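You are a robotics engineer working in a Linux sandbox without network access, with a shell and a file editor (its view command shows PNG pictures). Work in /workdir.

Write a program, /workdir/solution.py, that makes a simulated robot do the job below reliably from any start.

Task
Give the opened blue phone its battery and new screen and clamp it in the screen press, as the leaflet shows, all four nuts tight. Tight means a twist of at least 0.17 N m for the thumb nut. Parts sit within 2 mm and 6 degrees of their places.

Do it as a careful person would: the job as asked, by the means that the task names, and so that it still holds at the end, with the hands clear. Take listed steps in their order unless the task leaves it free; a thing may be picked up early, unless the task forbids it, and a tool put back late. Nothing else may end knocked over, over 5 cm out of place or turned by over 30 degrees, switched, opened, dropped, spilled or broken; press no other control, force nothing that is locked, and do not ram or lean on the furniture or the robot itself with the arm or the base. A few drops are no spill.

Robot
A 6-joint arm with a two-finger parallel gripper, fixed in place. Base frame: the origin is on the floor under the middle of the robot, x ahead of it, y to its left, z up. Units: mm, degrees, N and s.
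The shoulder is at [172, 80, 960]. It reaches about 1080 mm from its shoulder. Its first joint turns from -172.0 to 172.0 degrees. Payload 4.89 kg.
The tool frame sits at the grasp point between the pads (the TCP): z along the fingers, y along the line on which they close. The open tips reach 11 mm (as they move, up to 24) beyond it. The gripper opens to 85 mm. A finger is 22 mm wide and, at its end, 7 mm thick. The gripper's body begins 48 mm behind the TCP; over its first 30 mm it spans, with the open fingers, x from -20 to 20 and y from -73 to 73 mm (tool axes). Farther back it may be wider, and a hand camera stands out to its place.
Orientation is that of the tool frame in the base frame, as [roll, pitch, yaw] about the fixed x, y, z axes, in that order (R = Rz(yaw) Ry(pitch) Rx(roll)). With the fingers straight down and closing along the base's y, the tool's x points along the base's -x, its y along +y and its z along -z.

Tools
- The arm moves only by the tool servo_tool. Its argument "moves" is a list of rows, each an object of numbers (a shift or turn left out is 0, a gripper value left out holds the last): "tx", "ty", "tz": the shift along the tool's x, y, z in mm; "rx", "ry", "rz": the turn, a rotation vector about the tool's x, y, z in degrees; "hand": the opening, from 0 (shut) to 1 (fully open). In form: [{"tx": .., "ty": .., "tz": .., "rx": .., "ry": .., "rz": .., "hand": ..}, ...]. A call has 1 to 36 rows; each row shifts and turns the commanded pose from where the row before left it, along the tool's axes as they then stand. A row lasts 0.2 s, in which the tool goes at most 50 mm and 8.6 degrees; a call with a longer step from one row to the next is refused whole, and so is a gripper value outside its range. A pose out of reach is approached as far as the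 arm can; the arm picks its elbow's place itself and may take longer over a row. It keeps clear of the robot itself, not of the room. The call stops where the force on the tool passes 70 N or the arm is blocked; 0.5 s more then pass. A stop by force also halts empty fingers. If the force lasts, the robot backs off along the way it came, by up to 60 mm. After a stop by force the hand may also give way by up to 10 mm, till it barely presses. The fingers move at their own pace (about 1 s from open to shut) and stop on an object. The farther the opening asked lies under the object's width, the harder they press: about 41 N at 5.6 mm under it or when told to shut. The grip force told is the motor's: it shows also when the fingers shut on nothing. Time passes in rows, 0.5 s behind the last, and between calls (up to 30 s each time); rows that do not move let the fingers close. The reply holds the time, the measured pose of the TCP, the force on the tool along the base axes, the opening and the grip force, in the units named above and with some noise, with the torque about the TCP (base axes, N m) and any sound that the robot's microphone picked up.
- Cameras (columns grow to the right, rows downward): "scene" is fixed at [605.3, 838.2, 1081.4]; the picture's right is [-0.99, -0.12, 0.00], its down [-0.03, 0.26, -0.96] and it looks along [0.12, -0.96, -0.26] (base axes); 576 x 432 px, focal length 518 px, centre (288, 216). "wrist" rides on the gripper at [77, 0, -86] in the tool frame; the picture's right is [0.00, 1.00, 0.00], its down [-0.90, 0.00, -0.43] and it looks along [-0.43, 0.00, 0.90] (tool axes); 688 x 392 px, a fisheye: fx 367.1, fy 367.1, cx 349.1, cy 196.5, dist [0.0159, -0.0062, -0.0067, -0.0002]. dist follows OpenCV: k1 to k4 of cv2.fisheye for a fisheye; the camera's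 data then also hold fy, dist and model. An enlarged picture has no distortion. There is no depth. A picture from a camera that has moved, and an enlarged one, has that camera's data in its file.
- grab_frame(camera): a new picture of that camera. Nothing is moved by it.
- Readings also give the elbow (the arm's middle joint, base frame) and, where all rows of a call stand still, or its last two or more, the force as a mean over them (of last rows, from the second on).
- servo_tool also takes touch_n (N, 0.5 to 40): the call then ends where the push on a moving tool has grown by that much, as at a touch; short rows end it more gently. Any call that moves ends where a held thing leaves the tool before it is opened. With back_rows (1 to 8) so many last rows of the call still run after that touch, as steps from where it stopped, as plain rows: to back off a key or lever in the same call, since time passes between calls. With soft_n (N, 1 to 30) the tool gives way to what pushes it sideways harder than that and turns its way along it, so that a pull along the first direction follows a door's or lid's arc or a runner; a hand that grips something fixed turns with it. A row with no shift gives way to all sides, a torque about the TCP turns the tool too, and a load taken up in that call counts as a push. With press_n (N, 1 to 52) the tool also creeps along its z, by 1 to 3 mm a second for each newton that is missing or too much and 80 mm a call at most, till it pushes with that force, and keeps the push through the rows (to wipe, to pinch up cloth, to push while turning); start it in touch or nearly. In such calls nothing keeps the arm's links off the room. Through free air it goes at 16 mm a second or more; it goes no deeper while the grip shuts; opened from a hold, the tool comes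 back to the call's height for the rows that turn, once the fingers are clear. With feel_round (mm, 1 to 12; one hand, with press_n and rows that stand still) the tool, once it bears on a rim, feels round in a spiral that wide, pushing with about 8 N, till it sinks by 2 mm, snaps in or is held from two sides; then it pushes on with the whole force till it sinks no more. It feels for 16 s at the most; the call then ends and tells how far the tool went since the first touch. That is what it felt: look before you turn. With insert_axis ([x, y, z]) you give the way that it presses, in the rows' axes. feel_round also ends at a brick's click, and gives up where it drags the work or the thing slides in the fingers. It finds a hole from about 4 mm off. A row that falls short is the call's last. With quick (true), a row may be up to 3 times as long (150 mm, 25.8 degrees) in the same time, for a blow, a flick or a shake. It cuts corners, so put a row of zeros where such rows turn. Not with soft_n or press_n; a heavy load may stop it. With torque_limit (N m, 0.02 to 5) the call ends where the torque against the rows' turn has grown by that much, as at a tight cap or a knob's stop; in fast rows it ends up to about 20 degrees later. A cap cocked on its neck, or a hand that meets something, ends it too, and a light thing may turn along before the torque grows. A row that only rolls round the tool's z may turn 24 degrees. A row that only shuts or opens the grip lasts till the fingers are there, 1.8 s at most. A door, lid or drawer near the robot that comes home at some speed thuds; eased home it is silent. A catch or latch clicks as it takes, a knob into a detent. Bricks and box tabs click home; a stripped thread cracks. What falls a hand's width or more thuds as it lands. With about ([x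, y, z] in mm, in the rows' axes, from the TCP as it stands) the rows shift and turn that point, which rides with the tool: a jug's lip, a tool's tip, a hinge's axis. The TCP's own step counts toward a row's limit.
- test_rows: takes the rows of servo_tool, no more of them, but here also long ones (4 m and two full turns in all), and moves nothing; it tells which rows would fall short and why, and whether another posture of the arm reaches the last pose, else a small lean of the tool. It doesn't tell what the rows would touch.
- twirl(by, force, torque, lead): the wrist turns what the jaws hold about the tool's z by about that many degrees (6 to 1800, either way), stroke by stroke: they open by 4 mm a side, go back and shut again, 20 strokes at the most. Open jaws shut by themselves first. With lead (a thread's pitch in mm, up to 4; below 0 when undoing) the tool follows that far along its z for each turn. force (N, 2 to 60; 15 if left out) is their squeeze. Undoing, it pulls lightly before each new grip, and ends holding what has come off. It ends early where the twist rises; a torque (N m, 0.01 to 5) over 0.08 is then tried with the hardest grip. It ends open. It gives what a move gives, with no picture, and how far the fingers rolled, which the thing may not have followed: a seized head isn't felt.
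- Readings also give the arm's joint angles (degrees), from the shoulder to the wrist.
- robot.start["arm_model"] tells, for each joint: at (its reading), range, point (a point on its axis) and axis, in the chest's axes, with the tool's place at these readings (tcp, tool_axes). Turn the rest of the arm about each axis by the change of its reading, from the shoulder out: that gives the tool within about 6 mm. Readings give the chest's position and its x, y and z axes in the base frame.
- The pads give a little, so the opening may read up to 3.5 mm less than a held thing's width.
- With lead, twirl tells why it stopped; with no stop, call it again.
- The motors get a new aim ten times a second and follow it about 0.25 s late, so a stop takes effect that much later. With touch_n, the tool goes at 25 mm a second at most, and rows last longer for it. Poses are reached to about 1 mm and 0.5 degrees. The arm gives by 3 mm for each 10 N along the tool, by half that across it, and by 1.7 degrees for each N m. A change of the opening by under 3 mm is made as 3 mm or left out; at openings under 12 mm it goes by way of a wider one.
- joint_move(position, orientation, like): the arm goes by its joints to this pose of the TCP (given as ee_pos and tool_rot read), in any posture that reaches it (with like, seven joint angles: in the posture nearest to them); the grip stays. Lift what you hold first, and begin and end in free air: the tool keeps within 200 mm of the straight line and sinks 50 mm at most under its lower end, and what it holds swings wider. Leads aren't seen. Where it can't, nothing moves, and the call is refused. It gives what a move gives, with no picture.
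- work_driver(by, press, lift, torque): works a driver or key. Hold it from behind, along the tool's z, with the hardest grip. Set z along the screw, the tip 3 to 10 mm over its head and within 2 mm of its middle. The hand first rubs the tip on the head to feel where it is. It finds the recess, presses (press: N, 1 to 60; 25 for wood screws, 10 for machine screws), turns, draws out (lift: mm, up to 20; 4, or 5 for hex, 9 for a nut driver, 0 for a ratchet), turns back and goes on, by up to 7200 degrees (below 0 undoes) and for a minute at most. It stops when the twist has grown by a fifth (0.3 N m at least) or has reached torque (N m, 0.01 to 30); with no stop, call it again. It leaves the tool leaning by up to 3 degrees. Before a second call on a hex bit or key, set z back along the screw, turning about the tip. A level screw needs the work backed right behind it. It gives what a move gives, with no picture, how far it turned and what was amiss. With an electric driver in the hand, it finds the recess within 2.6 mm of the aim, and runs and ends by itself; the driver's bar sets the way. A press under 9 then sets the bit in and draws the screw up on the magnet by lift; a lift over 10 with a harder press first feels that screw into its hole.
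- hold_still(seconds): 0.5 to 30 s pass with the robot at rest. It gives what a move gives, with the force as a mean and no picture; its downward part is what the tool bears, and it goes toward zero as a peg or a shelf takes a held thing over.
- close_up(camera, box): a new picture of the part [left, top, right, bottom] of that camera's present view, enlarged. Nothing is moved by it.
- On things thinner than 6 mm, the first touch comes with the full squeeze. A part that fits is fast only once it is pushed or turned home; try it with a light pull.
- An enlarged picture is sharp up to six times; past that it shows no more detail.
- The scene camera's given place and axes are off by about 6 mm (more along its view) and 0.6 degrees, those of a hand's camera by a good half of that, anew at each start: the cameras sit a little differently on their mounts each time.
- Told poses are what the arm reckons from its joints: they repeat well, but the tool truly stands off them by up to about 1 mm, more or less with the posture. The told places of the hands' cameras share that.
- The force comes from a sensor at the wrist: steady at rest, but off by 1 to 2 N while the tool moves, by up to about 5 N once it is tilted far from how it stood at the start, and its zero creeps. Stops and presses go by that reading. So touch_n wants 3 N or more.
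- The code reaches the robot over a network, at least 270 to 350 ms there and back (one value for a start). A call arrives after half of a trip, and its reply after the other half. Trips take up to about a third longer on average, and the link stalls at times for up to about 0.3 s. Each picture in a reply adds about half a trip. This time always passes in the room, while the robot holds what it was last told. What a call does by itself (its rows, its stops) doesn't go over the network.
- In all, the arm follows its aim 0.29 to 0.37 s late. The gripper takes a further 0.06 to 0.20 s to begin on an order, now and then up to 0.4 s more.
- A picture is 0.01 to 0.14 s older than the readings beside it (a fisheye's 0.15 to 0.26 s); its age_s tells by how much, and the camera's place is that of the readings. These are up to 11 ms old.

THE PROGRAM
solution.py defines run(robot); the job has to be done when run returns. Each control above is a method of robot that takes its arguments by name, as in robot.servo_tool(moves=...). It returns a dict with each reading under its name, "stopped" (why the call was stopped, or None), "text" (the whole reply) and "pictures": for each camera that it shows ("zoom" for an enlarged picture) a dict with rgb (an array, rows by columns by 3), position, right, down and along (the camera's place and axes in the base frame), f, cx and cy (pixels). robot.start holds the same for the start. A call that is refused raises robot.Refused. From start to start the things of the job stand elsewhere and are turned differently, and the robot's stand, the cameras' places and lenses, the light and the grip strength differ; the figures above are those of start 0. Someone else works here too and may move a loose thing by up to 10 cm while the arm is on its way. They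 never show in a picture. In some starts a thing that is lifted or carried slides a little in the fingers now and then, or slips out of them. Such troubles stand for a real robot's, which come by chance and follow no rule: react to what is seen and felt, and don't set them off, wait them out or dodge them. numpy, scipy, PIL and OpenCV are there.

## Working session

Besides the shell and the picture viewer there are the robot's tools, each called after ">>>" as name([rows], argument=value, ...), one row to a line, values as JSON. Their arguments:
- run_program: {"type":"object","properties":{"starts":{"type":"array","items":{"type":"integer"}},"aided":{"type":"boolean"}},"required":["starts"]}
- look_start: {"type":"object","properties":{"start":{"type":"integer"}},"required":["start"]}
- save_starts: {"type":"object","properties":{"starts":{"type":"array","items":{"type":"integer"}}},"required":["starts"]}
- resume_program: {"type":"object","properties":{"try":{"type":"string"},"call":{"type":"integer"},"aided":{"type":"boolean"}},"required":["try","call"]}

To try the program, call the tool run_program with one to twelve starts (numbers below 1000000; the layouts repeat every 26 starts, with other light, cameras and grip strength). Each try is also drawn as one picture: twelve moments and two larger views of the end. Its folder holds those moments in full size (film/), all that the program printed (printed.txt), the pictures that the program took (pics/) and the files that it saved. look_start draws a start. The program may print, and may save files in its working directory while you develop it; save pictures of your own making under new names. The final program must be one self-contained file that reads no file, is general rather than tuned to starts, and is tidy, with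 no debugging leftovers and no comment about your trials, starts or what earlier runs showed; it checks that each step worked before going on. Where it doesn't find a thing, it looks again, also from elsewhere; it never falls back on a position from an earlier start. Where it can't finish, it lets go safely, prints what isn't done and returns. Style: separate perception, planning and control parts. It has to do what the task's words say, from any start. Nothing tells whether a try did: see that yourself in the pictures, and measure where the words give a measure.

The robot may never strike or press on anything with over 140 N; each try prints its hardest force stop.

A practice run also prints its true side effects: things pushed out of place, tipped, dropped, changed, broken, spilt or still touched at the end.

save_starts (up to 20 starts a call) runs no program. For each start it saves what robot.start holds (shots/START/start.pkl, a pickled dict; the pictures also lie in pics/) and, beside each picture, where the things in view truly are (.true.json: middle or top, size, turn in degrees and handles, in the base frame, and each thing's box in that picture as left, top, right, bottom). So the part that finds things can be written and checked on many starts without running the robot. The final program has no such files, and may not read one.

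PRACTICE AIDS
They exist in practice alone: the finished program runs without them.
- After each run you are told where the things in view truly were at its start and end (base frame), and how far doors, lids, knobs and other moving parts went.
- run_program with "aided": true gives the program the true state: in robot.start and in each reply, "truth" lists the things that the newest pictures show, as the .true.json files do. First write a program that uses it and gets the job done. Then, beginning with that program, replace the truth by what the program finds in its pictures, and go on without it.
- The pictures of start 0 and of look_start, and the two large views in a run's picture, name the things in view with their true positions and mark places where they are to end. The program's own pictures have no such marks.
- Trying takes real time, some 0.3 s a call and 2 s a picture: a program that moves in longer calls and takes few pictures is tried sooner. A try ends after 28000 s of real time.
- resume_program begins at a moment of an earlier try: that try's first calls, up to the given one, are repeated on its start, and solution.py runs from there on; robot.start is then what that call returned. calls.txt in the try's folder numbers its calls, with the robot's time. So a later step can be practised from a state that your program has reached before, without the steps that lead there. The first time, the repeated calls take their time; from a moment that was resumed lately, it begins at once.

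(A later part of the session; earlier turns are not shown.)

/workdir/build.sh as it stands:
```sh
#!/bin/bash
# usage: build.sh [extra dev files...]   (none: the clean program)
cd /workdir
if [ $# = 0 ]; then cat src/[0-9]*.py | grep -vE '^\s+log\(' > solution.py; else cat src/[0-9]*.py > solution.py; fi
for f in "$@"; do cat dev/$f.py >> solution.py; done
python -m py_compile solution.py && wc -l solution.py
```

```bash
cd /workdir && for s in 52 54 55 61; do echo == $s; grep -E "\] +turn" runs/028_start$s/log.txt | awk '/turned/{print " => " $3,$4; next} {printf "%s:%s ", $3,$4}' | sed -n '9,28p'; done; ls -d runs/01[89]* runs/02[0-3]* | tr '\n' ' '; grep -l THEN runs/*/log.txt
```

```text
== 52
12.5:0.19 4.0:0.22 4.0:0.2 4.0:0.25  => 24.5 0.25
14.17:0.17 5.0:0.16 5.0:0.14 5.0:0.08 5.0:0.04  => 34.17 0.17
6.67:0.02 6.67:0.2 4.0:0.19 4.0:0.24  => 21.33 0.24
5.83:0.16 5.83:0.11 5.83:0.04 5.83:0.18 4.17:0.23  => 27.5 0.23
4.0:0.18 4.0:0.12 4.0:0.07 4.0:-0.01 4.0:0.12 4.0:0.26  => 24.0 0.26
5.0:0.08 5.0:0.18 4.17:0.23  => 14.17 0.23
4.0:0.15 4.0:0.09 4.0:0.08 4.0:0.04 4.0:0.15 4.0:0.23  => 24.0 0.23
4.0:0.23  => 4.0 0.23
4.0:0.19 4.0:0.15 4.0:0.1 4.0:0.05 4.0:0.09 4.0:0.21 4.0:0.32  => 28.0 0.32
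4.0:0.06 4.0:0.05 4.0:0.13 4.0:0.23  => 16.0 0.23
4.0:0.19 4.0:0.17 4.0:0.12 4.0:0.06 4.0:0.1 4.0:0.21 4.0:0.25  => 28.0 0.25
4.0:0.31  => 4.0 0.31
4.0:0.18 4.0:0.15 4.0:0.12 4.0:0.07 4.0:0.02 4.0:0.17 4.0:0.28  => 28.0 0.28
4.0:0.1 4.0:0.02 4.0:0.14 4.0:0.28  => 16.0 0.28
4.0:0.25  => 4.0 0.25
4.0:0.27  => 4.0 0.27
== 54
11.67:0.13 8.33:0.09 8.33:0.14 7.5:0.25  => 35.83 0.25
5.83:0.1 5.83:0.07 5.83:0.07 5.83:0.1 5.83:0.19 4.0:0.2  => 33.17 0.2
13.33:0.11 10.0:0.12 9.17:0.19 4.0:0.12  => 36.5 0.19
10.83:0.17 5.0:0.1 5.0:0.09 5.0:0.05 5.0:0.09 5.0:0.21  => 35.83 0.21
4.0:0.14 4.0:0.12 4.0:0.18 4.0:0.21 4.0:0.11 4.0:0.17 4.0:0.1 4.0:0.2 4.0:0.14  => 36.0 0.21
4.0:0.11 4.0:0.12 4.0:0.1 4.0:0.17 4.0:0.19 4.0:0.2 4.0:0.22 4.0:0.15 4.0:0.11  => 36.0 0.22
4.0:0.27  => 4.0 0.27
4.0:0.07 4.0:0.08 4.0:0.15 4.0:0.16 4.0:0.23  => 20.0 0.23
4.0:0.18 4.0:0.15 4.0:0.09 4.0:0.04 4.0:0.07 4.0:0.16 4.0:0.23  => 28.0 0.23
4.0:0.14 4.0:0.1 4.0:0.0 4.0:0.13 4.0:0.21 4.0:0.23  => 24.0 0.23
4.0:0.26  => 4.0 0.26
4.0:0.13 4.0:0.1 4.0:0.0 4.0:0.13 4.0:0.19 4.0:0.17 4.0:0.28  => 28.0 0.28
4.0:0.22 4.0:0.2 4.0:0.13 4.0:0.09 4.0:0.02 4.0:0.12 4.0:0.29  => 28.0 0.29
4.0:0.15 4.0:0.12 4.0:0.09 4.0:0.03 4.0:0.18 4.0:0.21 4.0:0.22 4.0:0.24  => 32.0 0.24
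4.0:0.23  => 4.0 0.23
4.0:0.22 4.0:0.11 4.0:0.08 4.0:0.04 4.0:0.07 4.0:0.2 4.0:0.29  => 28.0 0.29
4.0:0.24  => 4.0 0.24
4.0:0.23  => 4.0 0.23
4.0:0.26  => 4.0 0.26
4.0:0.2 4.0:0.13 4.0:0.09 4.0:0.07 4.0:0.03 4.0:0.14 4.0:0.3  => 28.0 0.3
== 55
7.5:0.06 7.5:0.15 6.67:0.18 4.17:0.14 4.17:0.17 4.17:0.26  => 34.17 0.26
15.0:0.12 9.17:0.14 7.5:0.07 7.5:0.18  => 39.17 0.18
9.17:0.09 9.17:0.06 9.17:0.14 7.5:0.25  => 35.0 0.25
7.5:0.08 7.5:0.19 4.0:0.2 4.0:0.27  => 23.0 0.27
4.0:0.24  => 4.0 0.24
4.17:0.01 4.17:0.13 4.17:0.21 4.0:0.25  => 16.5 0.25
4.0:0.19 4.0:0.22 4.0:0.26  => 12.0 0.26
4.0:0.16 4.0:0.14 4.0:0.09 4.0:0.02 4.0:0.15 4.0:0.26  => 24.0 0.26
4.0:0.15 4.0:0.27  => 8.0 0.27
4.0:0.1 4.0:0.04 4.0:0.14 4.0:0.22 4.0:0.23  => 20.0 0.23
4.0:0.06 4.0:0.17 4.0:0.26  => 12.0 0.26
4.0:0.19 4.0:0.15 4.0:0.13 4.0:0.08 4.0:0.12 4.0:0.22 4.0:0.3  => 28.0 0.3
4.0:0.19 4.0:0.18 4.0:0.22 4.0:0.2 4.0:0.18 4.0:0.14 4.0:0.1 4.0:0.08 4.0:0.15  => 36.0 0.22
4.0:0.13 4.0:0.08 4.0:0.1 4.0:0.2 4.0:0.27  => 20.0 0.27
4.0:0.03 4.0:0.08 4.0:0.25  => 12.0 0.25
4.0:0.17 4.0:0.18 4.0:0.13 4.0:0.09 4.0:0.03 4.0:0.16 4.0:0.29  => 28.0 0.29
4.0:0.09 4.0:0.2 4.0:0.24  => 12.0 0.24
4.0:0.15 4.0:0.13 4.0:0.09 4.0:0.17 4.0:0.28  => 20.0 0.28
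4.0:0.08 4.0:0.12 4.0:0.21 4.0:0.22 4.0:0.2 4.0:0.17 4.0:0.15 4.0:0.12 4.0:0.02  => 36.0 0.22
4.0:0.21 4.0:0.18 4.0:0.15 4.0:0.12 4.0:0.05 4.0:0.11 4.0:0.24  => 28.0 0.24
== 61
10.0:0.11 10.0:0.16 5.83:0.2 4.0:0.28  => 29.83 0.28
12.5:0.08 12.5:0.23  => 25.0 0.23
4.17:0.05 4.17:0.11 4.17:0.18 4.17:0.2 4.0:0.22 4.0:0.26  => 24.67 0.26
7.5:0.15 6.67:0.2 4.0:0.23 4.0:0.19 4.0:0.24  => 26.17 0.24
4.0:0.29  => 4.0 0.29
4.0:0.21 4.0:0.19 4.0:0.13 4.0:0.12 4.0:0.03 4.0:0.12 4.0:0.23 4.0:0.27  => 32.0 0.27
4.0:0.19 4.0:0.16 4.0:0.12 4.0:0.08 4.0:0.15 4.0:0.22 4.0:0.22 4.0:0.33  => 32.0 0.33
4.0:0.13 4.0:0.1 4.0:0.05 4.0:0.06 4.0:0.17 4.0:0.22 4.0:0.29  => 28.0 0.29
4.0:0.3  => 4.0 0.3
4.0:0.29  => 4.0 0.29
4.0:0.26  => 4.0 0.26
4.0:0.18 4.0:0.18 4.0:0.08 4.0:0.07 4.0:0.09 4.0:0.18 4.0:0.34  => 28.0 0.34
runs/018_start11 runs/018_start13 runs/018_start14 runs/018_start15 runs/018_start17 runs/018_start18 runs/018_start2 runs/018_start22 runs/018_start6 runs/018_start7 runs/018_start8 runs/018_start9 runs/019_start14 runs/020_start14 runs/021_start14 runs/022_start14 runs/023_start26 runs/023_start41 
```

```bash
cd /workdir && ls && diff -r src src_v29 && ./build.sh && md5sum solution.py && wc -l solution.py && wc -l src/*.py
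```

```text
__pycache__
build.sh
dev
pics
runs
shots
solution.py
src
src_v24
src_v28
src_v29
start0
2271 solution.py
a8c92599c96549bcae4ede7c17590ae4  solution.py
2271 solution.py
   162 src/1_geometry.py
   234 src/2_catalogue.py
   203 src/3_perception.py
    89 src/4a_search.py
   158 src/4b_stereo.py
   361 src/5a_planning.py
   207 src/5b_rescue.py
   137 src/6_control.py
   236 src/7a_lookout.py
   515 src/7b_job.py
  2302 total
```

```bash
cd /workdir && cat src/7b_job.py
```

```text
class Hands:
    """Takes, carries and sets down the parts, and turns the nuts."""

    def __init__(self, arm, lookout):
        self.arm, self.reach, self.lookout, self.eye = arm, arm.reach, lookout, lookout.eye
        self.held = None        # the thing in the fingers, and its grasp

    @property
    def scene(self):
        return self.lookout.scene

    def held_solid(self, margin=0.0):
        thing, grasp = self.held
        return thing.kind.solid.grown(margin).at(self.arm.pose @ grasp.tool.inv())

    def clear_height(self, goal):
        """The height of the TCP at which the hand, and what it holds, pass over everything on the way to the goal."""
        hanging = max(25.0, *(pose.p[2] - whole_hand(pose, FULL_OPENING).bottom for pose in (self.arm.aim, goal)))
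        if not self.held:
            return self.scene.top() + 10 + hanging
        offsets = self.held_solid().corners() - self.arm.pose.p
        lowest = np.linalg.norm(offsets, axis=1).max() if self.held[1].awkward else -offsets[:, 2].min()
        return self.scene.top(self.held[0]) + 10 + max(hanging, lowest)

    def go_over(self, pose, opening=None, rise=0.0):
        """Travel to above the pose, high enough to clear everything."""
        height = self.clear_height(pose)
        self.arm.travel(pose.raised(max(rise, height - pose.p[2])), height, opening)

    def back_off(self, rise=0.0):
        aim = self.arm.aim
        self.arm.travel(aim.raised(max(rise, self.clear_height(aim) - aim.p[2])), 0)

    def step_back(self):
        self.back_off(45)
        self.arm.jaws(FULL_OPENING)

    def ease_to(self, pose, force=8):
        """Go warily to a pose in what should be free air; returns whether something was met."""
        return self.arm.follow(self.arm.route([pose], 5.0), touch_n=force) is not None

    def shut_on(self, thing, grasp):
        kind = thing.kind
        if self.arm.grip(grasp.width, 5.6 if kind.thin else 8 if kind.soft else FULL_OPENING):
            self.held, thing.steady = (thing, grasp), False
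        log("gripped", self.arm.opening, self.arm.squeeze, self.arm.force)
        return self.held is not None

    def let_go(self, slack):
        self.arm.jaws(self.held[1].width + slack)
        self.held = None

    # ---- parts that lie level ------------------------------------------------------

    def pick(self, thing, grasp):
        kind, arm = thing.kind, self.arm

        def at_part():
            return grasp.arrival(thing.pose)

        self.go_over(at_part(), grasp.opening, grasp.bite + 12)
        if self.ease_to(at_part().raised(grasp.bite + 10)):
            raise Trouble(f"the hand met something over the {kind.name}")
        view = self.eye.look(thing.solid.grown(4).corners())
        pose, quality = self.lookout.see(thing, view, (2, 2, 0.3, 0, 0, 1.5), (2.5, 2.5, 0, 0, 0, 1.5))
        if quality < SEEN:
            raise Trouble(f"the {kind.name} is no longer under the hand")
        thing.pose = pose
        # A thin part that has left its perch is only taken well if the fingertips feel what it lies on.
        sounding = kind.thin and abs(pose.p[2] - self.scene.mat - kind.perch - kind.height) > 3
        if arm.feel_along([at_part().raised(grasp.bite + 2.5), at_part().raised(-5 * sounding)], 6):
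            rise = arm.pose.p[2] - at_part().p[2]
            log("met", rise)
            if rise > min(3.0, grasp.bite - 1):
                raise Trouble(f"the fingers met something beside the {kind.name}")
            thing.pose = pose.raised(rise + min(1.2, kind.height - grasp.bite))
        arm.settle(at_part(), (1, 1, 0.3 if grasp.bite < 4 else 0.7), 1)
        off = at_part().inv() @ arm.pose
        if not self.shut_on(thing, grasp):
            raise Trouble(f"the {kind.name} is not between the fingers")
        grasp.tool = grasp.tool @ Pose(off.p * [1, 0, 1], turn(turn_of(off.R) * [0, 1, 0]))

    def setting_down(self, goal):
        """The hand's pose that puts the held part at the goal; upright if it has swung too far in the fingers."""
        thing, grasp = self.held
        end = goal @ grasp.tool
        if can_deliver(self.scene, self.reach, thing, end, grasp.width, -1.0):
            return end
        return self.reach.within(hand_pose(end.p, spin_and_lean(end)[0]))

    def set_down(self, end, rest):
        """Lower the held part until it bears and let it go; returns whether it bore where it should."""
        thing, _ = self.held
        if not self.ease_to(end.raised(8), 6):
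            self.arm.feel_along([end.raised(-12)], 6)
        log("set down", end.inv() @ self.arm.pose, self.arm.force)
        in_place = self.arm.pose.p[2] < end.p[2] + 4
        if not in_place:
            self.scene.taken += thing.kind.solid.at(rest)
        thing.pose = rest
        self.let_go(8)
        return in_place

    def park(self, goal):
        """Set the held part down on the mat."""
        thing, grasp = self.held
        self.go_over(self.setting_down(goal))
        with suppress(Trouble):
            self.lookout.see_held(self.eye.look(self.held_solid(8).corners()), thing, grasp)
        thing.steady = self.set_down(self.setting_down(goal), goal)

    def put_away(self):
        """Set the held part down, as it hangs, at the nearest free place."""
        (thing, grasp), scene = self.held, self.scene
        thing.pose, grasp.awkward = self.arm.pose @ grasp.tool.inv(), True
        lowered = Pose(UP * (scene.mat - thing.solid.bottom))
        for goal, _ in parking_places(scene, self.reach, thing):
            shift = Pose.flat(*goal.p[:2], 0, goal.yaw - thing.pose.yaw) @ lowered.moved(-thing.pose.p * [1, 1, 0])
            end = shift @ self.arm.pose
            if arm_fits(scene, self.reach, end) and hand_clearance(end, grasp.width + 8, scene.solids(thing)) > 3:
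                break
        else:
            shift = lowered
        end = shift @ self.arm.pose
        self.go_over(end)
        self.set_down(end, shift @ thing.pose)
        self.back_off()

    def line_up(self, step, target):
        """Bring the held part to just over what guides it into its seat, correcting by sight on the way down."""
        thing, grasp = self.held
        arm = self.arm
        rises = [step.lead_in + 5, step.lead_in + 2] if step.ledge is None else [step.lead_in + 3, 3.5, 0]
        self.go_over(target())
        for rise in rises:
            view = self.eye.look(np.r_[self.scene.base.solid.corners(), self.held_solid(8).corners()])
            self.lookout.see_held(view, thing, grasp)
            self.lookout.see_base(view)
            if not can_deliver(self.scene, self.reach, thing, target(), grasp.width, -1.0):
                raise Trouble(f"the {thing.kind.name} has slid too far in the fingers")
            here = target().raised(max(arm.aim.p[2] - target().p[2], rise + 2))
            if arm.follow(arm.route([here, target().raised(rise)], 5.0), touch_n=8):
                raise Trouble(f"the {thing.kind.name} met something over its seat")
        arm.settle(target().raised(rises[-1]), *(((0.4, 0.4, 1), 0.3) if rises[-1] else ((0.25, 0.25, 0.3), 0.2)))

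    def push_home(self, end):
        """Lower the held part until it bears, easing it past a catch; returns whether it got there."""
        for _ in range(3):
            self.arm.feel_along([end.raised(-2)], 7)
            above = self.arm.pose.p[2] - end.p[2]
            if above < 1.3 or above > 8:
                break
            log("caught", end.inv() @ self.arm.pose, self.arm.force)
            pressed = end.raised(above - 2.5)
            self.arm.follow([pressed.moved(1.3 * heading(a)) for a in range(0, 540, 60)] + [pressed], touch_n=18)
            above = self.arm.pose.p[2] - end.p[2]
        log("down", end.inv() @ self.arm.pose, self.arm.force)
        return above < 1.3

    def place(self, step, goal):
        """Carry the held part to its seat and let it go there; returns whether it went home."""
        thing, grasp = self.held
        turned = self.scene.seat(step).inv() @ goal

        def target():
            return letting_go(self.scene, step, self.scene.seat(step) @ turned @ grasp.tool, grasp.width)

        for _ in range(3):
            self.line_up(step, target)
            if step.ledge is not None or self.push_home(target().raised(THREAD_START if thing.kind is NUT else 0)):
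                break
        else:
            self.put_away()
            return False
        thing.pose = self.scene.seat(step) @ turned
        if thing.kind is NUT and length(spin_and_lean(self.arm.aim)[1]) < 1.5:
            self.spin_down(thing, FREE_RUN)
        else:
            self.let_go(3.2 if thing.kind is BATTERY else 5)
        self.step_back()
        return True

    # ---- parts that lie awkwardly --------------------------------------------------

    def draw_out(self):
        """Draw the open fingers back along their length."""
        self.arm.move(self.reach.within(backed(self.arm.aim)))

    def rescue(self, thing, grasp, end, rest):
        """Take a part however it lies, and let it down on the open mat."""
        arm, at_part = self.arm, grasp.arrival(thing.pose)
        self.scene.tried.append(at_part)
        self.go_over(backed(at_part), grasp.opening, 15)
        if self.ease_to(backed(at_part)):
            raise Trouble(f"the hand met something over the {thing.kind.name}")
        sounding = thing.solid.corners()[:, 2].max() < self.scene.mat + 5       # a thin part flat on the mat
        if arm.feel_along([at_part.nudged((0, 0, depth, 0, 0, 0)) for depth in (-grasp.bite - 3, 4 * sounding)], 5):
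            log("met", at_part.inv() @ arm.pose, arm.force)
            arm.follow([arm.aim.nudged((0, 0, -1.2, 0, 0, 0))])
        else:
            arm.follow([at_part])
        if not self.shut_on(thing, grasp):
            arm.jaws(grasp.opening)
            self.draw_out()
            raise Trouble(f"the {thing.kind.name} is not between the fingers")
        free_above = hand_clearance(arm.aim.raised(12), grasp.width, self.scene.solids(thing)) > -0.5
        log("free above", free_above)
        if self.ease_to(arm.aim.raised(20) if free_above else self.reach.within(backed(arm.aim)), 15):
            self.let_go(grasp.slack)
            self.draw_out()
            raise Trouble(f"the {thing.kind.name} is caught")
        self.go_over(end)
        self.set_down(end, rest)
        self.draw_out()

    def shove(self, thing, path, outcome):
        """Push a part along with the shut fingertips."""
        arm = self.arm
        self.scene.tried.append(path[0])
        self.go_over(path[0], 0, 15)
        if self.ease_to(path[0].raised(12)) or arm.feel_along(path[:1], 6) and arm.pose.p[2] > path[0].p[2] + 2:
            raise Trouble(f"the fingers met something behind the {thing.kind.name}")
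        arm.feel_along(path[1:], 12)
        thing.pose, thing.steady = outcome, False
        self.back_off()

    def drag(self, thing, path, outcome):
        """Bear lightly on a flat part with the shut fingertips and draw it along."""
        arm = self.arm
        self.scene.tried.append(path[0])
        self.go_over(path[0], 0, 15)
        if self.ease_to(path[0].raised(8)) or not arm.feel_along([path[0].raised(-8)], 4):
            raise Trouble(f"the {thing.kind.name} is not under the fingers")
        arm.follow([arm.aim] * 3 + arm.route([arm.aim.moved(path[1].p - path[0].p)], 5.0), press_n=7)
        arm.aim, thing.pose, thing.steady = arm.pose, outcome, False
        self.back_off()

    # ---- the nuts ------------------------------------------------------------------

    def reach_for_nut(self, nut, roll):
        """Bring the open fingers down round a nut on its stud, the last joint at this angle."""
        swing = self.reach.solve(hand_pose(nut.pose.p, 0))[0]
        at_nut = hand_pose(nut.pose.p + UP * (tip_reach(NUT.width) - NUT.bite), swing - roll)
        self.arm.travel(at_nut.raised(NUT.bite + 6), at_nut.p[2] + NUT.bite + 6, NUT.width + 9)
        if self.ease_to(at_nut, 10):
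            raise Trouble("the fingers met something beside a nut")

    def spin_down(self, nut, travel):
        """Run the nut in the fingers down its thread in long strokes; stops early if it binds."""
        arm, self.held = self.arm, None
        spot = np.r_[nut.pose.p[:2], arm.pose.p[2]]
        left = 360.0 * travel / THREAD_PITCH
        while True:
            stroke = np.clip(165 - self.reach.solve(arm.aim)[2], 0, left)
            spot = spot - UP * THREAD_PITCH * stroke / 360
            bound = arm.roll(stroke, spot, torque_limit=0.12)
            log("stroke", stroke, bound, arm.force, arm.twist, arm.pose.p - spot)
            if arm.pose.p[2] > spot[2] + 2:       # it has ridden up, and might fall off the stud
                arm.feel_along([Pose(spot, arm.aim.R)], 7)
            arm.jaws(NUT.width + 7)
            left -= stroke
            if bound or left < 5:
                return
            arm.aim = Pose(arm.pose.p, arm.aim.R)
            arm.roll(-min(330, 30 * math.ceil(left / 30), 165 + self.reach.solve(arm.aim)[2]), spot)
            if not arm.grip(NUT.width, 5.6):
                raise Trouble("the nut is no longer on its stud")

    def screw_on(self, nut, height):
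        """Run down a nut that sits on its stud, this high above its seat."""
        self.reach_for_nut(nut, -160)
        if self.arm.grip(NUT.width):
            self.push_home(self.arm.aim.raised(min(0.0, THREAD_START - height)))
            self.spin_down(nut, min(height - 0.6, FREE_RUN))
        self.step_back()

    def turn_nut(self, nut, wanted, last_twist, typical):
        """Turn a nut on a little, or more if it lags the typical twist, in shrinking steps; returns twist and angle."""
        arm = self.arm
        self.reach_for_nut(nut, -60)
        unloaded = arm.twist
        if not arm.grip(NUT.width):
            raise Trouble("the nut is no longer on its stud")
        twist = angle = 0.0
        while twist < wanted and angle < 33 + 500 * max(0.0, typical - max(twist, last_twist)):
            step = float(np.clip((wanted - max(twist, last_twist)) / 0.012, 4, 18))
            arm.roll(step, arm.aim.p)
            twist, angle = max(twist, arm.twist - unloaded), angle + step
            log("  turn", step, arm.twist - unloaded, arm.force)
        log("turned", angle, twist, arm.squeeze)
        arm.jaws(NUT.width + 9)
        return twist, angle

    def tighten(self):
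        """Go round the nuts crosswise, so that the bars stay level, until all stay tight; returns their twists."""
        nuts = [thing for thing in self.scene.fitted if thing.kind is NUT]
        twists, tight_laps = np.zeros(len(nuts)), 0
        for lap in range(20):
            # Fingers that slip on the knurl show less than the nut holds, so the margin shrinks in the end.
            wanted = TIGHT + TWIST_MARGIN / (1 + lap // 8)
            self.lookout.see_press()
            twists, angles = np.array([self.turn_nut(nut, wanted, twist, min(wanted, np.median(twists)))
                                       for nut, twist in zip(nuts, twists)]).T
            tight_laps = tight_laps + 1 if twists.min() >= wanted else 0
            if tight_laps >= (2 if angles.max() < 9 else 3):
                break
        return list(twists)


class Job:
    """Works through the leaflet, and recovers from mishaps."""

    def __init__(self, robot):
        self.arm = Arm(robot)
        self.reach = self.arm.reach
        self.lookout = Lookout(self.arm)
        self.hands = Hands(self.arm, self.lookout)
        self.done = {}              # the steps that are done, each with its part
        self.failures = Counter()   # for each means, how often it has failed on the part in work
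        self.misfits = 0            # how often the part in work has reached its seat without going in
        self.last_seen = None       # where the part in work was last
        self.stirred = False        # whether a mishap may have moved what is in the press

    @property
    def scene(self):
        return self.lookout.scene

    @property
    def to_do(self):
        return [step for step in LEAFLET if step not in self.done]

    def tick_off(self, thing, step):
        thing.fitted, self.done[step] = True, thing
        self.failures, self.misfits, self.scene.tried = Counter(), 0, []

    # ---- the means to get a part in; each returns whether it had a plan ------------

    def fit_in(self, thing, step):
        if way := self.misfits < 2 and plan_fitting(self.scene, self.reach, thing, step):
            log("plan fit", step.kind.name, spin_and_lean(way[0].tool), way[0].tool.p, way[0].slack, way[0].aside)
            self.hands.pick(thing, way[0])
            self.failures.clear()
            if self.hands.place(step, way[1]) and self.lookout.is_seated(thing, step):
                self.tick_off(thing, step)
            else:
                self.misfits += 1
        return way

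    def bring_near(self, thing, step):
        if way := plan_parking(self.scene, self.reach, thing, step):
            log("plan park", step.kind.name, spin_and_lean(way[0].tool), way[0].tool.p, way[0].slack, way[0].aside, way[1])
            self.hands.pick(thing, way[0])
            self.hands.park(way[1])
            self.failures.clear()
        return way

    def hook(self, thing, step):
        if way := plan_hooking(self.scene, self.reach, thing):
            log("plan hook", way[0][0], spin_and_lean(way[0][0]), way[1])
            self.hands.shove(thing, *way)
            self.lookout.take_stock(step.kind, thing.middle)
        return way

    def rescue(self, thing, step):
        if way := plan_rescue(self.scene, self.reach, thing):
            log("plan rescue", step.kind.name, "w", way[0].width, "bite", way[0].bite, "slack", way[0].slack, spin_and_lean(way[0].arrival(thing.pose)), spin_and_lean(way[1]), way[2], round(way[2].tilt))
            self.hands.rescue(thing, *way)
            self.failures.clear()
        return way

    def drag(self, thing, step):
        if way := plan_sliding(self.scene, self.reach, thing, dragging_starts):
            log("plan drag", step.kind.name, way[0])
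            self.hands.drag(thing, *way)
            self.lookout.take_stock(step.kind, thing.middle)
        return way

    def shove(self, thing, step):
        if way := plan_sliding(self.scene, self.reach, thing, shoving_starts):
            log("plan shove", step.kind.name, way[0])
            self.hands.shove(thing, *way)
            self.lookout.take_stock(step.kind, thing.middle)
        return way

    # ---- the steps -----------------------------------------------------------------

    def finish_in_place(self, thing, step):
        """Deal with a part that lies at its seat already; returns whether it is in."""
        if length((self.scene.seat(step).p - thing.pose.p)[:2]) > 4 or thing.pose.tilt > 12:
            return False
        view = self.lookout.see_press()
        off = self.scene.seat(step).inv() @ thing.pose
        log("in place?", off)
        if thing.kind is NUT and length(off.p[:2]) < 2.5 and 2 < off.p[2] < THREAD_START + 2.5:
            thing.pose = self.scene.seat(step).raised(off.p[2])
            self.hands.screw_on(thing, off.p[2])
            if not self.lookout.is_seated(thing, step):
                raise Trouble("the nut does not run down its stud")
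            return True
        return self.lookout.settle_seat(view, thing, step)

    def check_press(self):
        """Take back the steps whose parts lie uppermost, unless these are plainly still in their seats."""
        parts = list(self.done.values())
        uppermost = [step for k, step in enumerate(self.done) if step.kind is not NUT
                     and all(parts[k].solid.gap(later.solid) > 2.5 for later in parts[k + 1:])]
        self.lookout.see_press()
        for step in uppermost:
            if self.misfits >= 2 or not self.lookout.is_seated(self.done[step], step):
                log("take back", step.kind.name)
                self.done.pop(step).fitted = False
        self.stirred = False
        if self.misfits >= 2:
            self.misfits = 0

    def choose(self, step):
        """The part to use: one that is sure, has been handled, is on the press or at its seat, or is the nearest."""
        scene = self.scene
        if not scene.loose(step.kind):
            raise Trouble(f"no {step.kind.name} was found")
        return min(scene.loose(step.kind), key=lambda thing: (
            thing.score <= LIKELY, thing.steady, not scene.on_press(thing),
            length(thing.pose.p - scene.seat(step).p) > 15, self.reach.polar(thing.pose.p)[0]))

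    def try_step(self, step):
        """One move towards getting a part in: by the first means that has a plan and has not failed too often."""
        thing = self.choose(step)
        if (self.stirred or self.misfits >= 2) and not self.scene.on_press(thing):
            self.check_press()
            if step is not self.to_do[0]:
                return
        self.last_seen = thing.middle
        self.lookout.inspect(thing)
        self.last_seen = thing.middle
        if self.finish_in_place(thing, step):
            return self.tick_off(thing, step)
        self.stirred |= self.scene.on_press(thing)
        choice = [self.fit_in, self.bring_near, self.hook] * thing.pose.level + [self.rescue, self.drag, self.shove]
        for means in sorted(choice, key=lambda means: self.failures[means] // 2):
            self.failures[means] += 1
            if means(thing, step):
                return
            self.failures[means] -= 1
        raise Trouble(f"there is no way to take the {step.kind.name}")

    def free_hand(self):
        """After a mishap: raise the hand and set down what it still holds."""
        hands, arm = self.hands, self.arm
        if hands.held and not arm.holding:
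            self.scene.things.remove(hands.held[0])
            self.last_seen, hands.held = arm.pose.p, None
        if not hands.held:
            arm.jaws(arm.opening + 5)
        hands.back_off()
        if hands.held:
            hands.put_away()

    def work(self):
        """Put the parts in and tighten the nuts; returns the least of their twists."""
        attempts, mishap = Counter(), None
        while attempts[len(self.done)] < ATTEMPTS:
            step = (self.to_do or LEAFLET[-1:])[0]
            attempts[len(self.done)] += 1 if self.scene.loose(step.kind) or not mishap else 7
            try:
                if mishap:
                    self.free_hand()
                    self.lookout.take_stock(step.kind, self.last_seen)
                    mishap = None
                if not self.to_do:
                    return min(self.hands.tighten())
                self.try_step(step)
            except MISHAPS as trouble:
                log("TROUBLE", repr(trouble))
                print(f"Looking again because {trouble}.")
                mishap, self.stirred = trouble, True
        raise mishap or Trouble("no attempt worked")

    def get_ready(self):
        for attempts_left in (2, 1, 0):
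            try:
                self.lookout.get_bearings()
                self.last_seen = self.scene.base.pose.p
                return self.lookout.find_parts()
            except MISHAPS:
                log("TROUBLE", repr(sys.exc_info()[1]))
                if not attempts_left:
                    raise

    def withdraw(self):
        """End with empty fingers, clear of the work."""
        for _ in range(3):
            with suppress(*MISHAPS):
                if self.scene:
                    self.free_hand()
                self.arm.travel(self.arm.aim.raised(100), 0)
                return

    def run(self):
        try:
            self.get_ready()
            twist = self.work()
            if twist < TIGHT:
                raise Trouble("the fingers slip on a nut before it is tight")
            print(f"The phone is clamped in the press, with at least {twist:.2f} N m on each nut.")
        except MISHAPS as trouble:
            to_do = [f"putting in the {step.kind.name}" for step in self.to_do] + ["tightening the nuts"]
            print(f"Stopped because {trouble}. Not done: {', '.join(to_do)}.")
        finally:
            self.withdraw()


def run(robot):
    Job(robot).run()
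```

```bash
cd /workdir && cat src/7a_lookout.py src/6_control.py
```

```text
# ======================================================================================
# The job
# ======================================================================================

SEEN = 0.45         # the share of a part's edges that must be found for it to count as seen
POSSIBLE, LIKELY, SURE = 0.4, 0.65, 0.7     # resemblances
ATTEMPTS = 20       # for each step
MISHAPS = Trouble, ValueError, cv2.error     # the last two come from pictures that cannot be made sense of
LOOKOUT = 1080.0    # the height from which the bench is first looked for
BENCH_HEIGHTS = range(690, 830, 22)


class Lookout:
    """Finds the press and the parts, and keeps the scene up to date."""

    def __init__(self, arm):
        self.arm, self.reach, self.eye = arm, arm.reach, Eye(arm)
        self.scene = None
        self.doubts = []        # sightings that a closer look did not bear out
        self.twists = itertools.cycle((0, 20, -20, 10, -10))      # so that a second look differs from the first

    def look_down(self, radius, azimuth, z, points=None):
        self.arm.travel(hand_pose(self.reach.point(radius, azimuth, z), azimuth), z, FULL_OPENING)
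        return self.eye.look(points)

    def find_base(self):
        """The press base, and the view in which it was found."""
        for radius, azimuth in itertools.product((620, 740, 500), (0, -35, 35, -70, 70)):
            view = self.look_down(radius, azimuth, LOOKOUT)
            sightings = [s for z in BENCH_HEIGHTS for s in sightings_of(view, BASE, z, 1, NOTHING, (5, 5, 15, 0, 0, 3))]
            score, pose = max(sightings, key=lambda sighting: sighting[0], default=(0, None))
            log("base", score, pose)
            if score > 0.55:
                return pose, view
        raise Trouble("the press was not found")

    def get_bearings(self):
        """Find the base, look at it from several sides and touch it, to learn where the camera sits on the hand."""
        base, far_view = self.find_base()
        _, azimuth = self.reach.polar(base.p)
        views = []
        for spin, lean, back in ((0, -20, 70), (-110, 0, 20), (110, 0, 20), (0, 0, 0)):
            spot = base.p + UP * 150 - heading(azimuth) * back
            self.arm.travel(hand_pose(spot, azimuth + spin, (0, lean, 0)), spot[2], FULL_OPENING)
            views.append(self.eye.look(BASE.solid.grown(12).at(base).corners()))
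        self.arm.jaws(45)
        fingers = self.eye.look(self.arm.pose(finger_edges(self.arm.opening)[:, :3]), 25)
        base, mount, quality = calibrate(views + [far_view], fingers, *rough_mount(views, base), 5.0)
        log("calibrated", base, quality, mount.p)
        if quality < 0.65:
            raise Trouble("the views of the press do not agree")
        rise = self.feel_surface(base.p, azimuth) - base.p[2]
        log("touched", rise)
        if abs(rise) < 6:
            base, mount, quality = calibrate(views + [far_view], fingers, base.raised(rise), mount.moved(-UP * rise), 0)
            log("calibrated", base, quality, mount.p)
        self.eye.mount, self.scene = mount, Scene(base)

    def feel_surface(self, point, spin):
        """The height at which the shut fingertips meet a surface that is expected at the point."""
        end = self.reach.within(hand_pose(point + UP * tip_reach(0), spin), 8.0)
        self.arm.jaws(0)
        self.arm.move(end.raised(14))
        self.arm.feel_along([end.raised(-8)], 4)
        log("touch", self.arm.pose.p - end.p, self.arm.force)
        height = tips_of(self.arm.pose, 0)
        self.arm.move(end.raised(110))
        return height

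    def see(self, thing, view, sigma, spans=None, kind=None):
        pose, quality = fit(view, kind or thing.kind, thing.pose, self.scene.solids(thing), sigma, spans)
        log("see", thing.kind.name, pose, quality, (thing.pose.inv() @ pose))
        return pose, quality

    def see_base(self, view):
        for span, needed in ((3, 0.55), (14, SEEN)):
            pose, quality = self.see(self.scene.base, view, (2, 2, 0.2, 0, 0, 1), (span, span, 0, 0, 0, span / 2))
            if quality >= needed:
                return self.scene.move_base(pose)
        raise Trouble("the base is not where it was")

    def see_held(self, view, thing, grasp):
        """Measure how the part sits in the fingers; it may be askew, or have slid or swung between the pads."""
        kind, expected = thing.kind.squeezed(view.opening), view.tool @ grasp.tool.inv()
        closing = np.abs(grasp.tool.R[:, 1]) > 0.7
        steady = np.r_[np.where(closing, 0.3, [2, 2, 0.3]), np.where(closing, 1, 0.3)], None
        askew = steady[0] + [0, 0, 0, 0, 0, 2], np.r_[np.where(closing, 1, [4, 4, 0]), 0, 0, 5 + abs(grasp.skew)]
        slid = (np.r_[np.where(closing, 0.3, 3), np.where(closing, 5, 0.3)],
                np.r_[np.where(closing, 0, [12, 12, 6]), np.where(closing, 10, 0)])
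        pose, quality = expected, -1.0
        for swing, freedom in ((0, steady), (0, askew), (0, slid), (-18, slid), (18, slid)):
            if quality < (0.6 if swing else 0.8) * kind.clarity:
                thing.pose = expected.nudged(np.r_[0, 0, 0, closing * swing])
                trial = self.see(thing, view, *freedom, kind)
                if trial[1] > quality + (0.15 if swing else 0.08):
                    pose, quality = trial
        thing.pose, grasp.tool = pose, pose.inv() @ view.tool
        if quality < 0.3:
            raise Trouble(f"it is unclear how the {kind.name} sits in the fingers")

    def hover_over(self, point, points=None):
        radius, azimuth = self.reach.polar(point)
        z = max(self.scene.top() + 35, point[2] + 105 + 0.8 * max(0.0, radius - 900))
        return self.look_down(radius + 10, azimuth, z, points)

    def see_press(self):
        view = self.hover_over(self.scene.base.pose.p, self.scene.base.solid.corners())
        self.see_base(view)
        return view

    def views_of(self, point, radius, spins):
        """Enlarged views from several sides of a point's surroundings, the hand staying over the work area."""
        scene, spot = self.scene, np.r_[point[:2], max(self.scene.mat + 160, self.scene.top() + 35)]
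        while scene.inside(spot) < -30:
            spot[:2] += 0.05 * (scene.base.pose.p - spot)[:2]
        azimuth = self.reach.polar(spot)[1] + next(self.twists)
        for spin in spins:
            self.arm.travel(hand_pose(spot, azimuth + spin), spot[2], FULL_OPENING)
            yield self.eye.look(ring(radius, 0)[:, :3] + point)

    def locate(self, kind, point, radius, thing=None):
        """Sightings, the surest first, of a part that lies anyhow near the point; more views are taken in doubt."""
        scene, views = self.scene, []
        point = np.r_[point[:2], scene.mat + 20]
        known = [other for other in scene.things if other is not thing and other.score > SURE]
        others = sum((other.solid for other in known), scene.board)
        decoys = sum((other.solid for other in known if other in scene.loose(kind)),
                     LABEL.at(scene.base.pose) if kind is NUT else NOTHING)
        for spins, trust in (((110, 0, -110), 0.12), ((-135, -55, 55), 0.2)):
            views += self.views_of(point, min(135, radius + length(kind.halves) + 10), spins)
            sightings = Stereo(views, kind, point, scene.mat, others, decoys).sightings(radius, thing and thing.pose)
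            log("located", kind.name, point, radius, [(round(float(s), 2), p, round(p.tilt)) for s, p in sightings[:2]])
            if not LIKELY - 0.1 < sightings[0][0] + trust <= SURE:
                break
        return [(score + trust, kind, pose) for score, pose in sightings]

    def confirm(self, thing):
        """Look from close by whether a part still stands as it did, and measure its place."""
        kind = thing.kind
        view = self.hover_over(thing.pose.p, thing.solid.grown(14).corners())
        others = sum((other.solid for other in self.scene.fitted), NOTHING)
        pose, quality = self.see(thing, view, (3, 3, 0.3, 0, 0, 3), (10, 10, 0, 0, 0, 8))
        if kind is SCREEN:
            turned = fit(view, kind, pose @ Pose.flat(0, 0, 0, 180), others)
            pose, quality = max((pose, quality), turned, key=lambda option: option[1])
        free, free_quality = fit(view, kind, pose, others, (3, 3, 5, 6, 6, 3))
        log("free", pose.inv() @ free, free_quality, resemblance(view, kind, pose, quality, others))
        if quality >= 0.8 * kind.clarity and abs(free.p[2] - pose.p[2]) < 2.7 and free_quality < quality + 0.12:
            thing.pose = pose
            return True
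        return False

    def inspect(self, thing):
        """Measure how a loose part lies; from several sides, unless it stands as it was laid out."""
        if thing.steady and self.confirm(thing):
            return
        siblings = [other for other in self.scene.things if other is not thing and other.score > SURE]
        for radius in (110,) if thing.steady else (35, 110):
            found = sort_out(self.locate(thing.kind, thing.middle, radius, thing), {thing.kind: 1}, siblings)
            if found and found[0][0] > SURE:
                thing.steady = False
                thing.score, _, thing.pose = found[0]
                return
        self.doubts.append((thing.kind, thing.middle))
        self.scene.things.remove(thing)
        raise Trouble(f"the {thing.kind.name} is not where it was")

    def survey(self, wide=False):
        """Sightings from high above of the parts that have yet to go in, as far as they stand upright on the mat."""
        scene = self.scene
        radius, azimuth = self.reach.polar(scene.base.pose.p)
        far = float(np.clip(radius - 80, 660, 740))
        places = ([(far, 36), (far + 50, 8), (far + 50, -12), (far, -40), (480, -25), (480, 20)] if wide else
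                  [(far, 18), (far, -2), (far, -22), (590, -15), (590, 15)])
        views = [self.look_down(radius, azimuth + swing, scene.mat + 320) for radius, swing in places]
        score, base = max((s for view in views for s in sightings_of(view, BASE, scene.base.pose.p[2], 1, NOTHING)),
                          key=lambda sighting: sighting[0], default=(0, None))
        if score > 0.6 and length(base.p - scene.base.pose.p) > 6:
            scene.move_base(base)
        fitted = sum((thing.solid for thing in scene.fitted), NOTHING)
        return [(score, kind, pose) for view in views for kind, count in scene.wanted().items()
                for score, pose in sightings_of(view, kind, scene.mat + kind.perch + kind.height, count + 2, fitted)]

    def find_parts(self):
        """Find the parts as they are laid out, and look from more places while some are in doubt."""
        scene, sightings = self.scene, []
        for wide in (False, True):
            sightings += self.survey(wide)
            found = sort_out(sightings, scene.wanted(), scene.fitted)
            log("stock", [(k.name, round(float(s), 2), p.p.round()) for s, k, p in found])
            if sum(score > SURE for score, _, _ in found) == len(LEAFLET):
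                break
        scene.lay_out([Thing(kind, pose, score=score, steady=True) for score, kind, pose in found if score > 0.5])

    def searches(self, kind, last_seen):
        """Lists of sightings from ever more places."""
        yield self.survey()
        yield self.locate(kind, last_seen, 110)
        for thing in self.scene.loose(kind):
            if thing.score <= SURE and length((thing.middle - last_seen)[:2]) > 90:
                yield self.locate(kind, thing.middle, 110)
        yield self.survey(wide=True)
        for point in search_grid(self.scene, last_seen):
            yield self.locate(kind, point, 110)

    def take_stock(self, kind, last_seen):
        """Find the loose parts anew, and keep looking from elsewhere while one of this kind is missing."""
        scene, wanted = self.scene, self.scene.wanted()
        sightings = [(LIKELY, thing.kind, thing.pose) for thing in scene.things if not thing.fitted]
        for search in self.searches(kind, last_seen):
            for score, k, pose in search:
                score -= 0.15 * sum(k is doubted and length(pose(k.centre) - p) < 15 for doubted, p in self.doubts)
                if score > POSSIBLE and scene.inside(pose.p) > -130:
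                    sightings.append((score, k, pose))
            scene.restock([Thing(k, pose, score=score) for score, k, pose in sort_out(sightings, wanted, scene.fitted)])
            log("stock", [(t.kind.name, round(float(t.score), 2), t.pose.p.round()) for t in scene.things if not t.fitted])
            if sum(thing.score > SURE for thing in scene.loose(kind)) == wanted[kind]:
                return

    def settle_seat(self, view, thing, step):
        """Whether a part's measured pose is that of its seat; if so, measure it finely as lying flat there."""
        if not self.scene.sits(step, thing.pose):
            return False
        thing.pose = self.scene.nearest_seat(step, thing.pose)
        thing.pose, _ = self.see(thing, view, (1, 1, 0, 0, 0, 1))
        return True

    def is_seated(self, thing, step):
        """Look whether a part that has just been let go sits in its place."""
        view = self.eye.look(self.scene.base.solid.corners())
        self.see_base(view)
        thing.pose = self.scene.nearest_seat(step, thing.pose)
        thing.pose, quality = self.see(thing, view, (1, 1, 1.5, 1, 1, 1))
        log("placed", thing.kind.name, self.scene.nearest_seat(step, thing.pose).inv() @ thing.pose, quality)
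        return quality >= 0.75 * thing.kind.clarity and self.settle_seat(view, thing, step)

# ======================================================================================
# Control
# ======================================================================================


class Trouble(Exception):
    """A step did not go as planned."""


class Arm:
    """Moves the hand to poses in the base frame, by rows relative to its commanded pose."""

    def __init__(self, robot):
        self.robot = robot
        self.reach = Reach(robot.start)
        self.note(robot.start)
        self.aim = self.pose
        self.holding = None     # the width of what is in the fingers

    def note(self, reply):
        self.pose = Pose(reply["ee_pos"], Rotation.from_euler("xyz", reply["tool_rot"], degrees=True).as_matrix())
        self.opening, self.squeeze = reply["grip_width"], reply["gripper_force"]
        self.force, self.twist = np.array(reply["contact_force"]), reply["ft_torque"][2]
        return reply

    def send(self, rows, **options):
        try:
            return self.note(self.robot.servo_tool(moves=rows, **options))
        except self.robot.Refused as refusal:
            self.aim = self.pose
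            raise Trouble(f"a move was refused: {refusal}") from refusal

    def follow(self, poses, rest=1, opening=None, **options):
        """Run through the poses; returns why the arm stopped short, or None."""
        poses = poses + poses[-1:] * rest
        for first in range(0, len(poses), 36):
            rows = []
            for pose in poses[first:first + 36]:
                step, self.aim = self.aim.inv() @ pose, pose
                rows.append(dict(zip(("tx", "ty", "tz", "rx", "ry", "rz"), map(float, [*step.p, *turn_of(step.R)]))))
            if opening is not None:
                rows[0]["hand"] = min(1.0, opening / FULL_OPENING)
            reply = self.send(rows, **options)
            stopped = reply["stopped"] or ("out of reach" if "out of reach" in reply["text"] else None)
            if stopped:
                self.aim = self.pose
                break
        if self.holding and not self.has(self.holding):
            self.holding = None
            raise Trouble("the part slipped out of the fingers")
        if not stopped and length(self.force) < 5:
            off = self.aim.inv() @ self.pose
            self.aim = self.aim.nudged((0.3 if length(off.p) < 1.2 else 0.7) * np.r_[off.p, turn_of(off.R)])
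        return stopped

    def route(self, goals, stride):
        stops = [self.aim, *goals]
        return [pose for a, b in zip(stops, stops[1:]) for pose in self.reach.path(a, b, stride)]

    def move(self, *goals, opening=None):
        """Go through free air by way of the goals."""
        stopped = self.follow(self.route(goals, 30.0 if self.holding else 45.0), opening=opening)
        if stopped:
            raise Trouble(f"the arm stopped on its way ({stopped})")

    def travel(self, goal, height, opening=None):
        """Rise to the height, cross over, and come down to the goal."""
        goal = self.reach.within(goal)
        ends = [self.reach.within(pose.raised(max(0.0, height - pose.p[2]))) for pose in (self.aim, goal)]
        (spin0, lean0), (spin1, lean1) = (self.reach.unwound(pose) for pose in ends)
        if length(lean1 - lean0) > 8 or length(lean0) > 20 and abs(spin1 - spin0) > 90:
            ends[1:1] = [self.reach.within(hand_pose(pose.p, spin)) for pose, spin in zip(ends, (spin0, spin1))]
        if opening is not None and self.aim.p[2] < height - 5:
            self.move(ends.pop(0))
        self.move(*ends, goal, opening=opening)

    def settle(self, goal, shift, twist):
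        """Come to the goal within these errors; as small steps are ignored, each try begins by backing off."""
        for _ in range(12):
            off = goal.inv() @ self.pose
            if (np.abs(off.p) <= shift).all() and abs(turn_of(off.R)[2]) <= twist or length(self.force) > 6:
                return
            self.move(goal.raised(2.5), goal.raised(2.5), goal)

    def feel_along(self, goals, force):
        """Go gently by way of the goals; returns whether something was met."""
        return self.follow(self.route(goals, 2.5), rest=0, touch_n=force) is not None

    def roll(self, angle, end, pace=22.0, **options):
        """Turn about the tool's own axis, clockwise from above, while the TCP goes to `end`."""
        n = max(1, math.ceil(abs(angle) / pace))
        return self.follow([self.aim.moved((end - self.aim.p) * share).nudged((0, 0, 0, 0, 0, angle * share))
                            for share in np.arange(1, n + 1) / n], rest=0, **options)

    def jaws(self, opening):
        self.holding = None
        self.send([{"hand": float(np.clip(opening / FULL_OPENING, 0, 1))}])

    def grip(self, width, under=FULL_OPENING):
        """Shut on a thing of this width, asking for so much less; returns whether it is between the fingers."""
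        self.jaws(width - under)
        self.holding = width if self.has(width) else None
        return self.has(width)

    def has(self, width):
        return self.squeeze > 6 and max(width - 5, 0.4 * width) < self.opening < width + 1.5


class Eye:
    """The wrist camera."""

    def __init__(self, arm):
        self.arm = arm
        self.lens = arm.robot.start["pictures"]["wrist"]
        told = arm.pose.inv() @ Pose(self.lens["position"], self.axes(self.lens))
        self.told_turn, self.mount = told.R, told

    @staticmethod
    def axes(picture):
        return Rotation.from_matrix(np.column_stack([picture[k] for k in ("right", "down", "along")])).as_matrix()

    def view(self, picture):
        tool = Pose(self.arm.pose.p, self.axes(picture) @ self.told_turn.T)
        return View(picture, tool, self.arm.opening, self.mount)

    def look(self, points=None, margin=8):
        """A whole picture, or an enlarged one of the part of it that holds the points."""
        if points is None:
            return self.view(self.arm.robot.grab_frame(camera="wrist")["pictures"]["wrist"])
        size = np.array(self.lens["rgb"].shape[1::-1])
        uv = np.clip(View(self.lens, self.arm.pose, 0, self.mount).project(points), 0, size)
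        half = np.maximum(np.ptp(uv, axis=0) / 2 + margin, 58)
        middle = (uv.min(0) + uv.max(0)) / 2
        box = np.clip([middle - half, middle + half], 0, size).astype(int)
        return self.view(self.arm.robot.close_up(camera="wrist", box=box.ravel().tolist())["pictures"]["zoom"])
```

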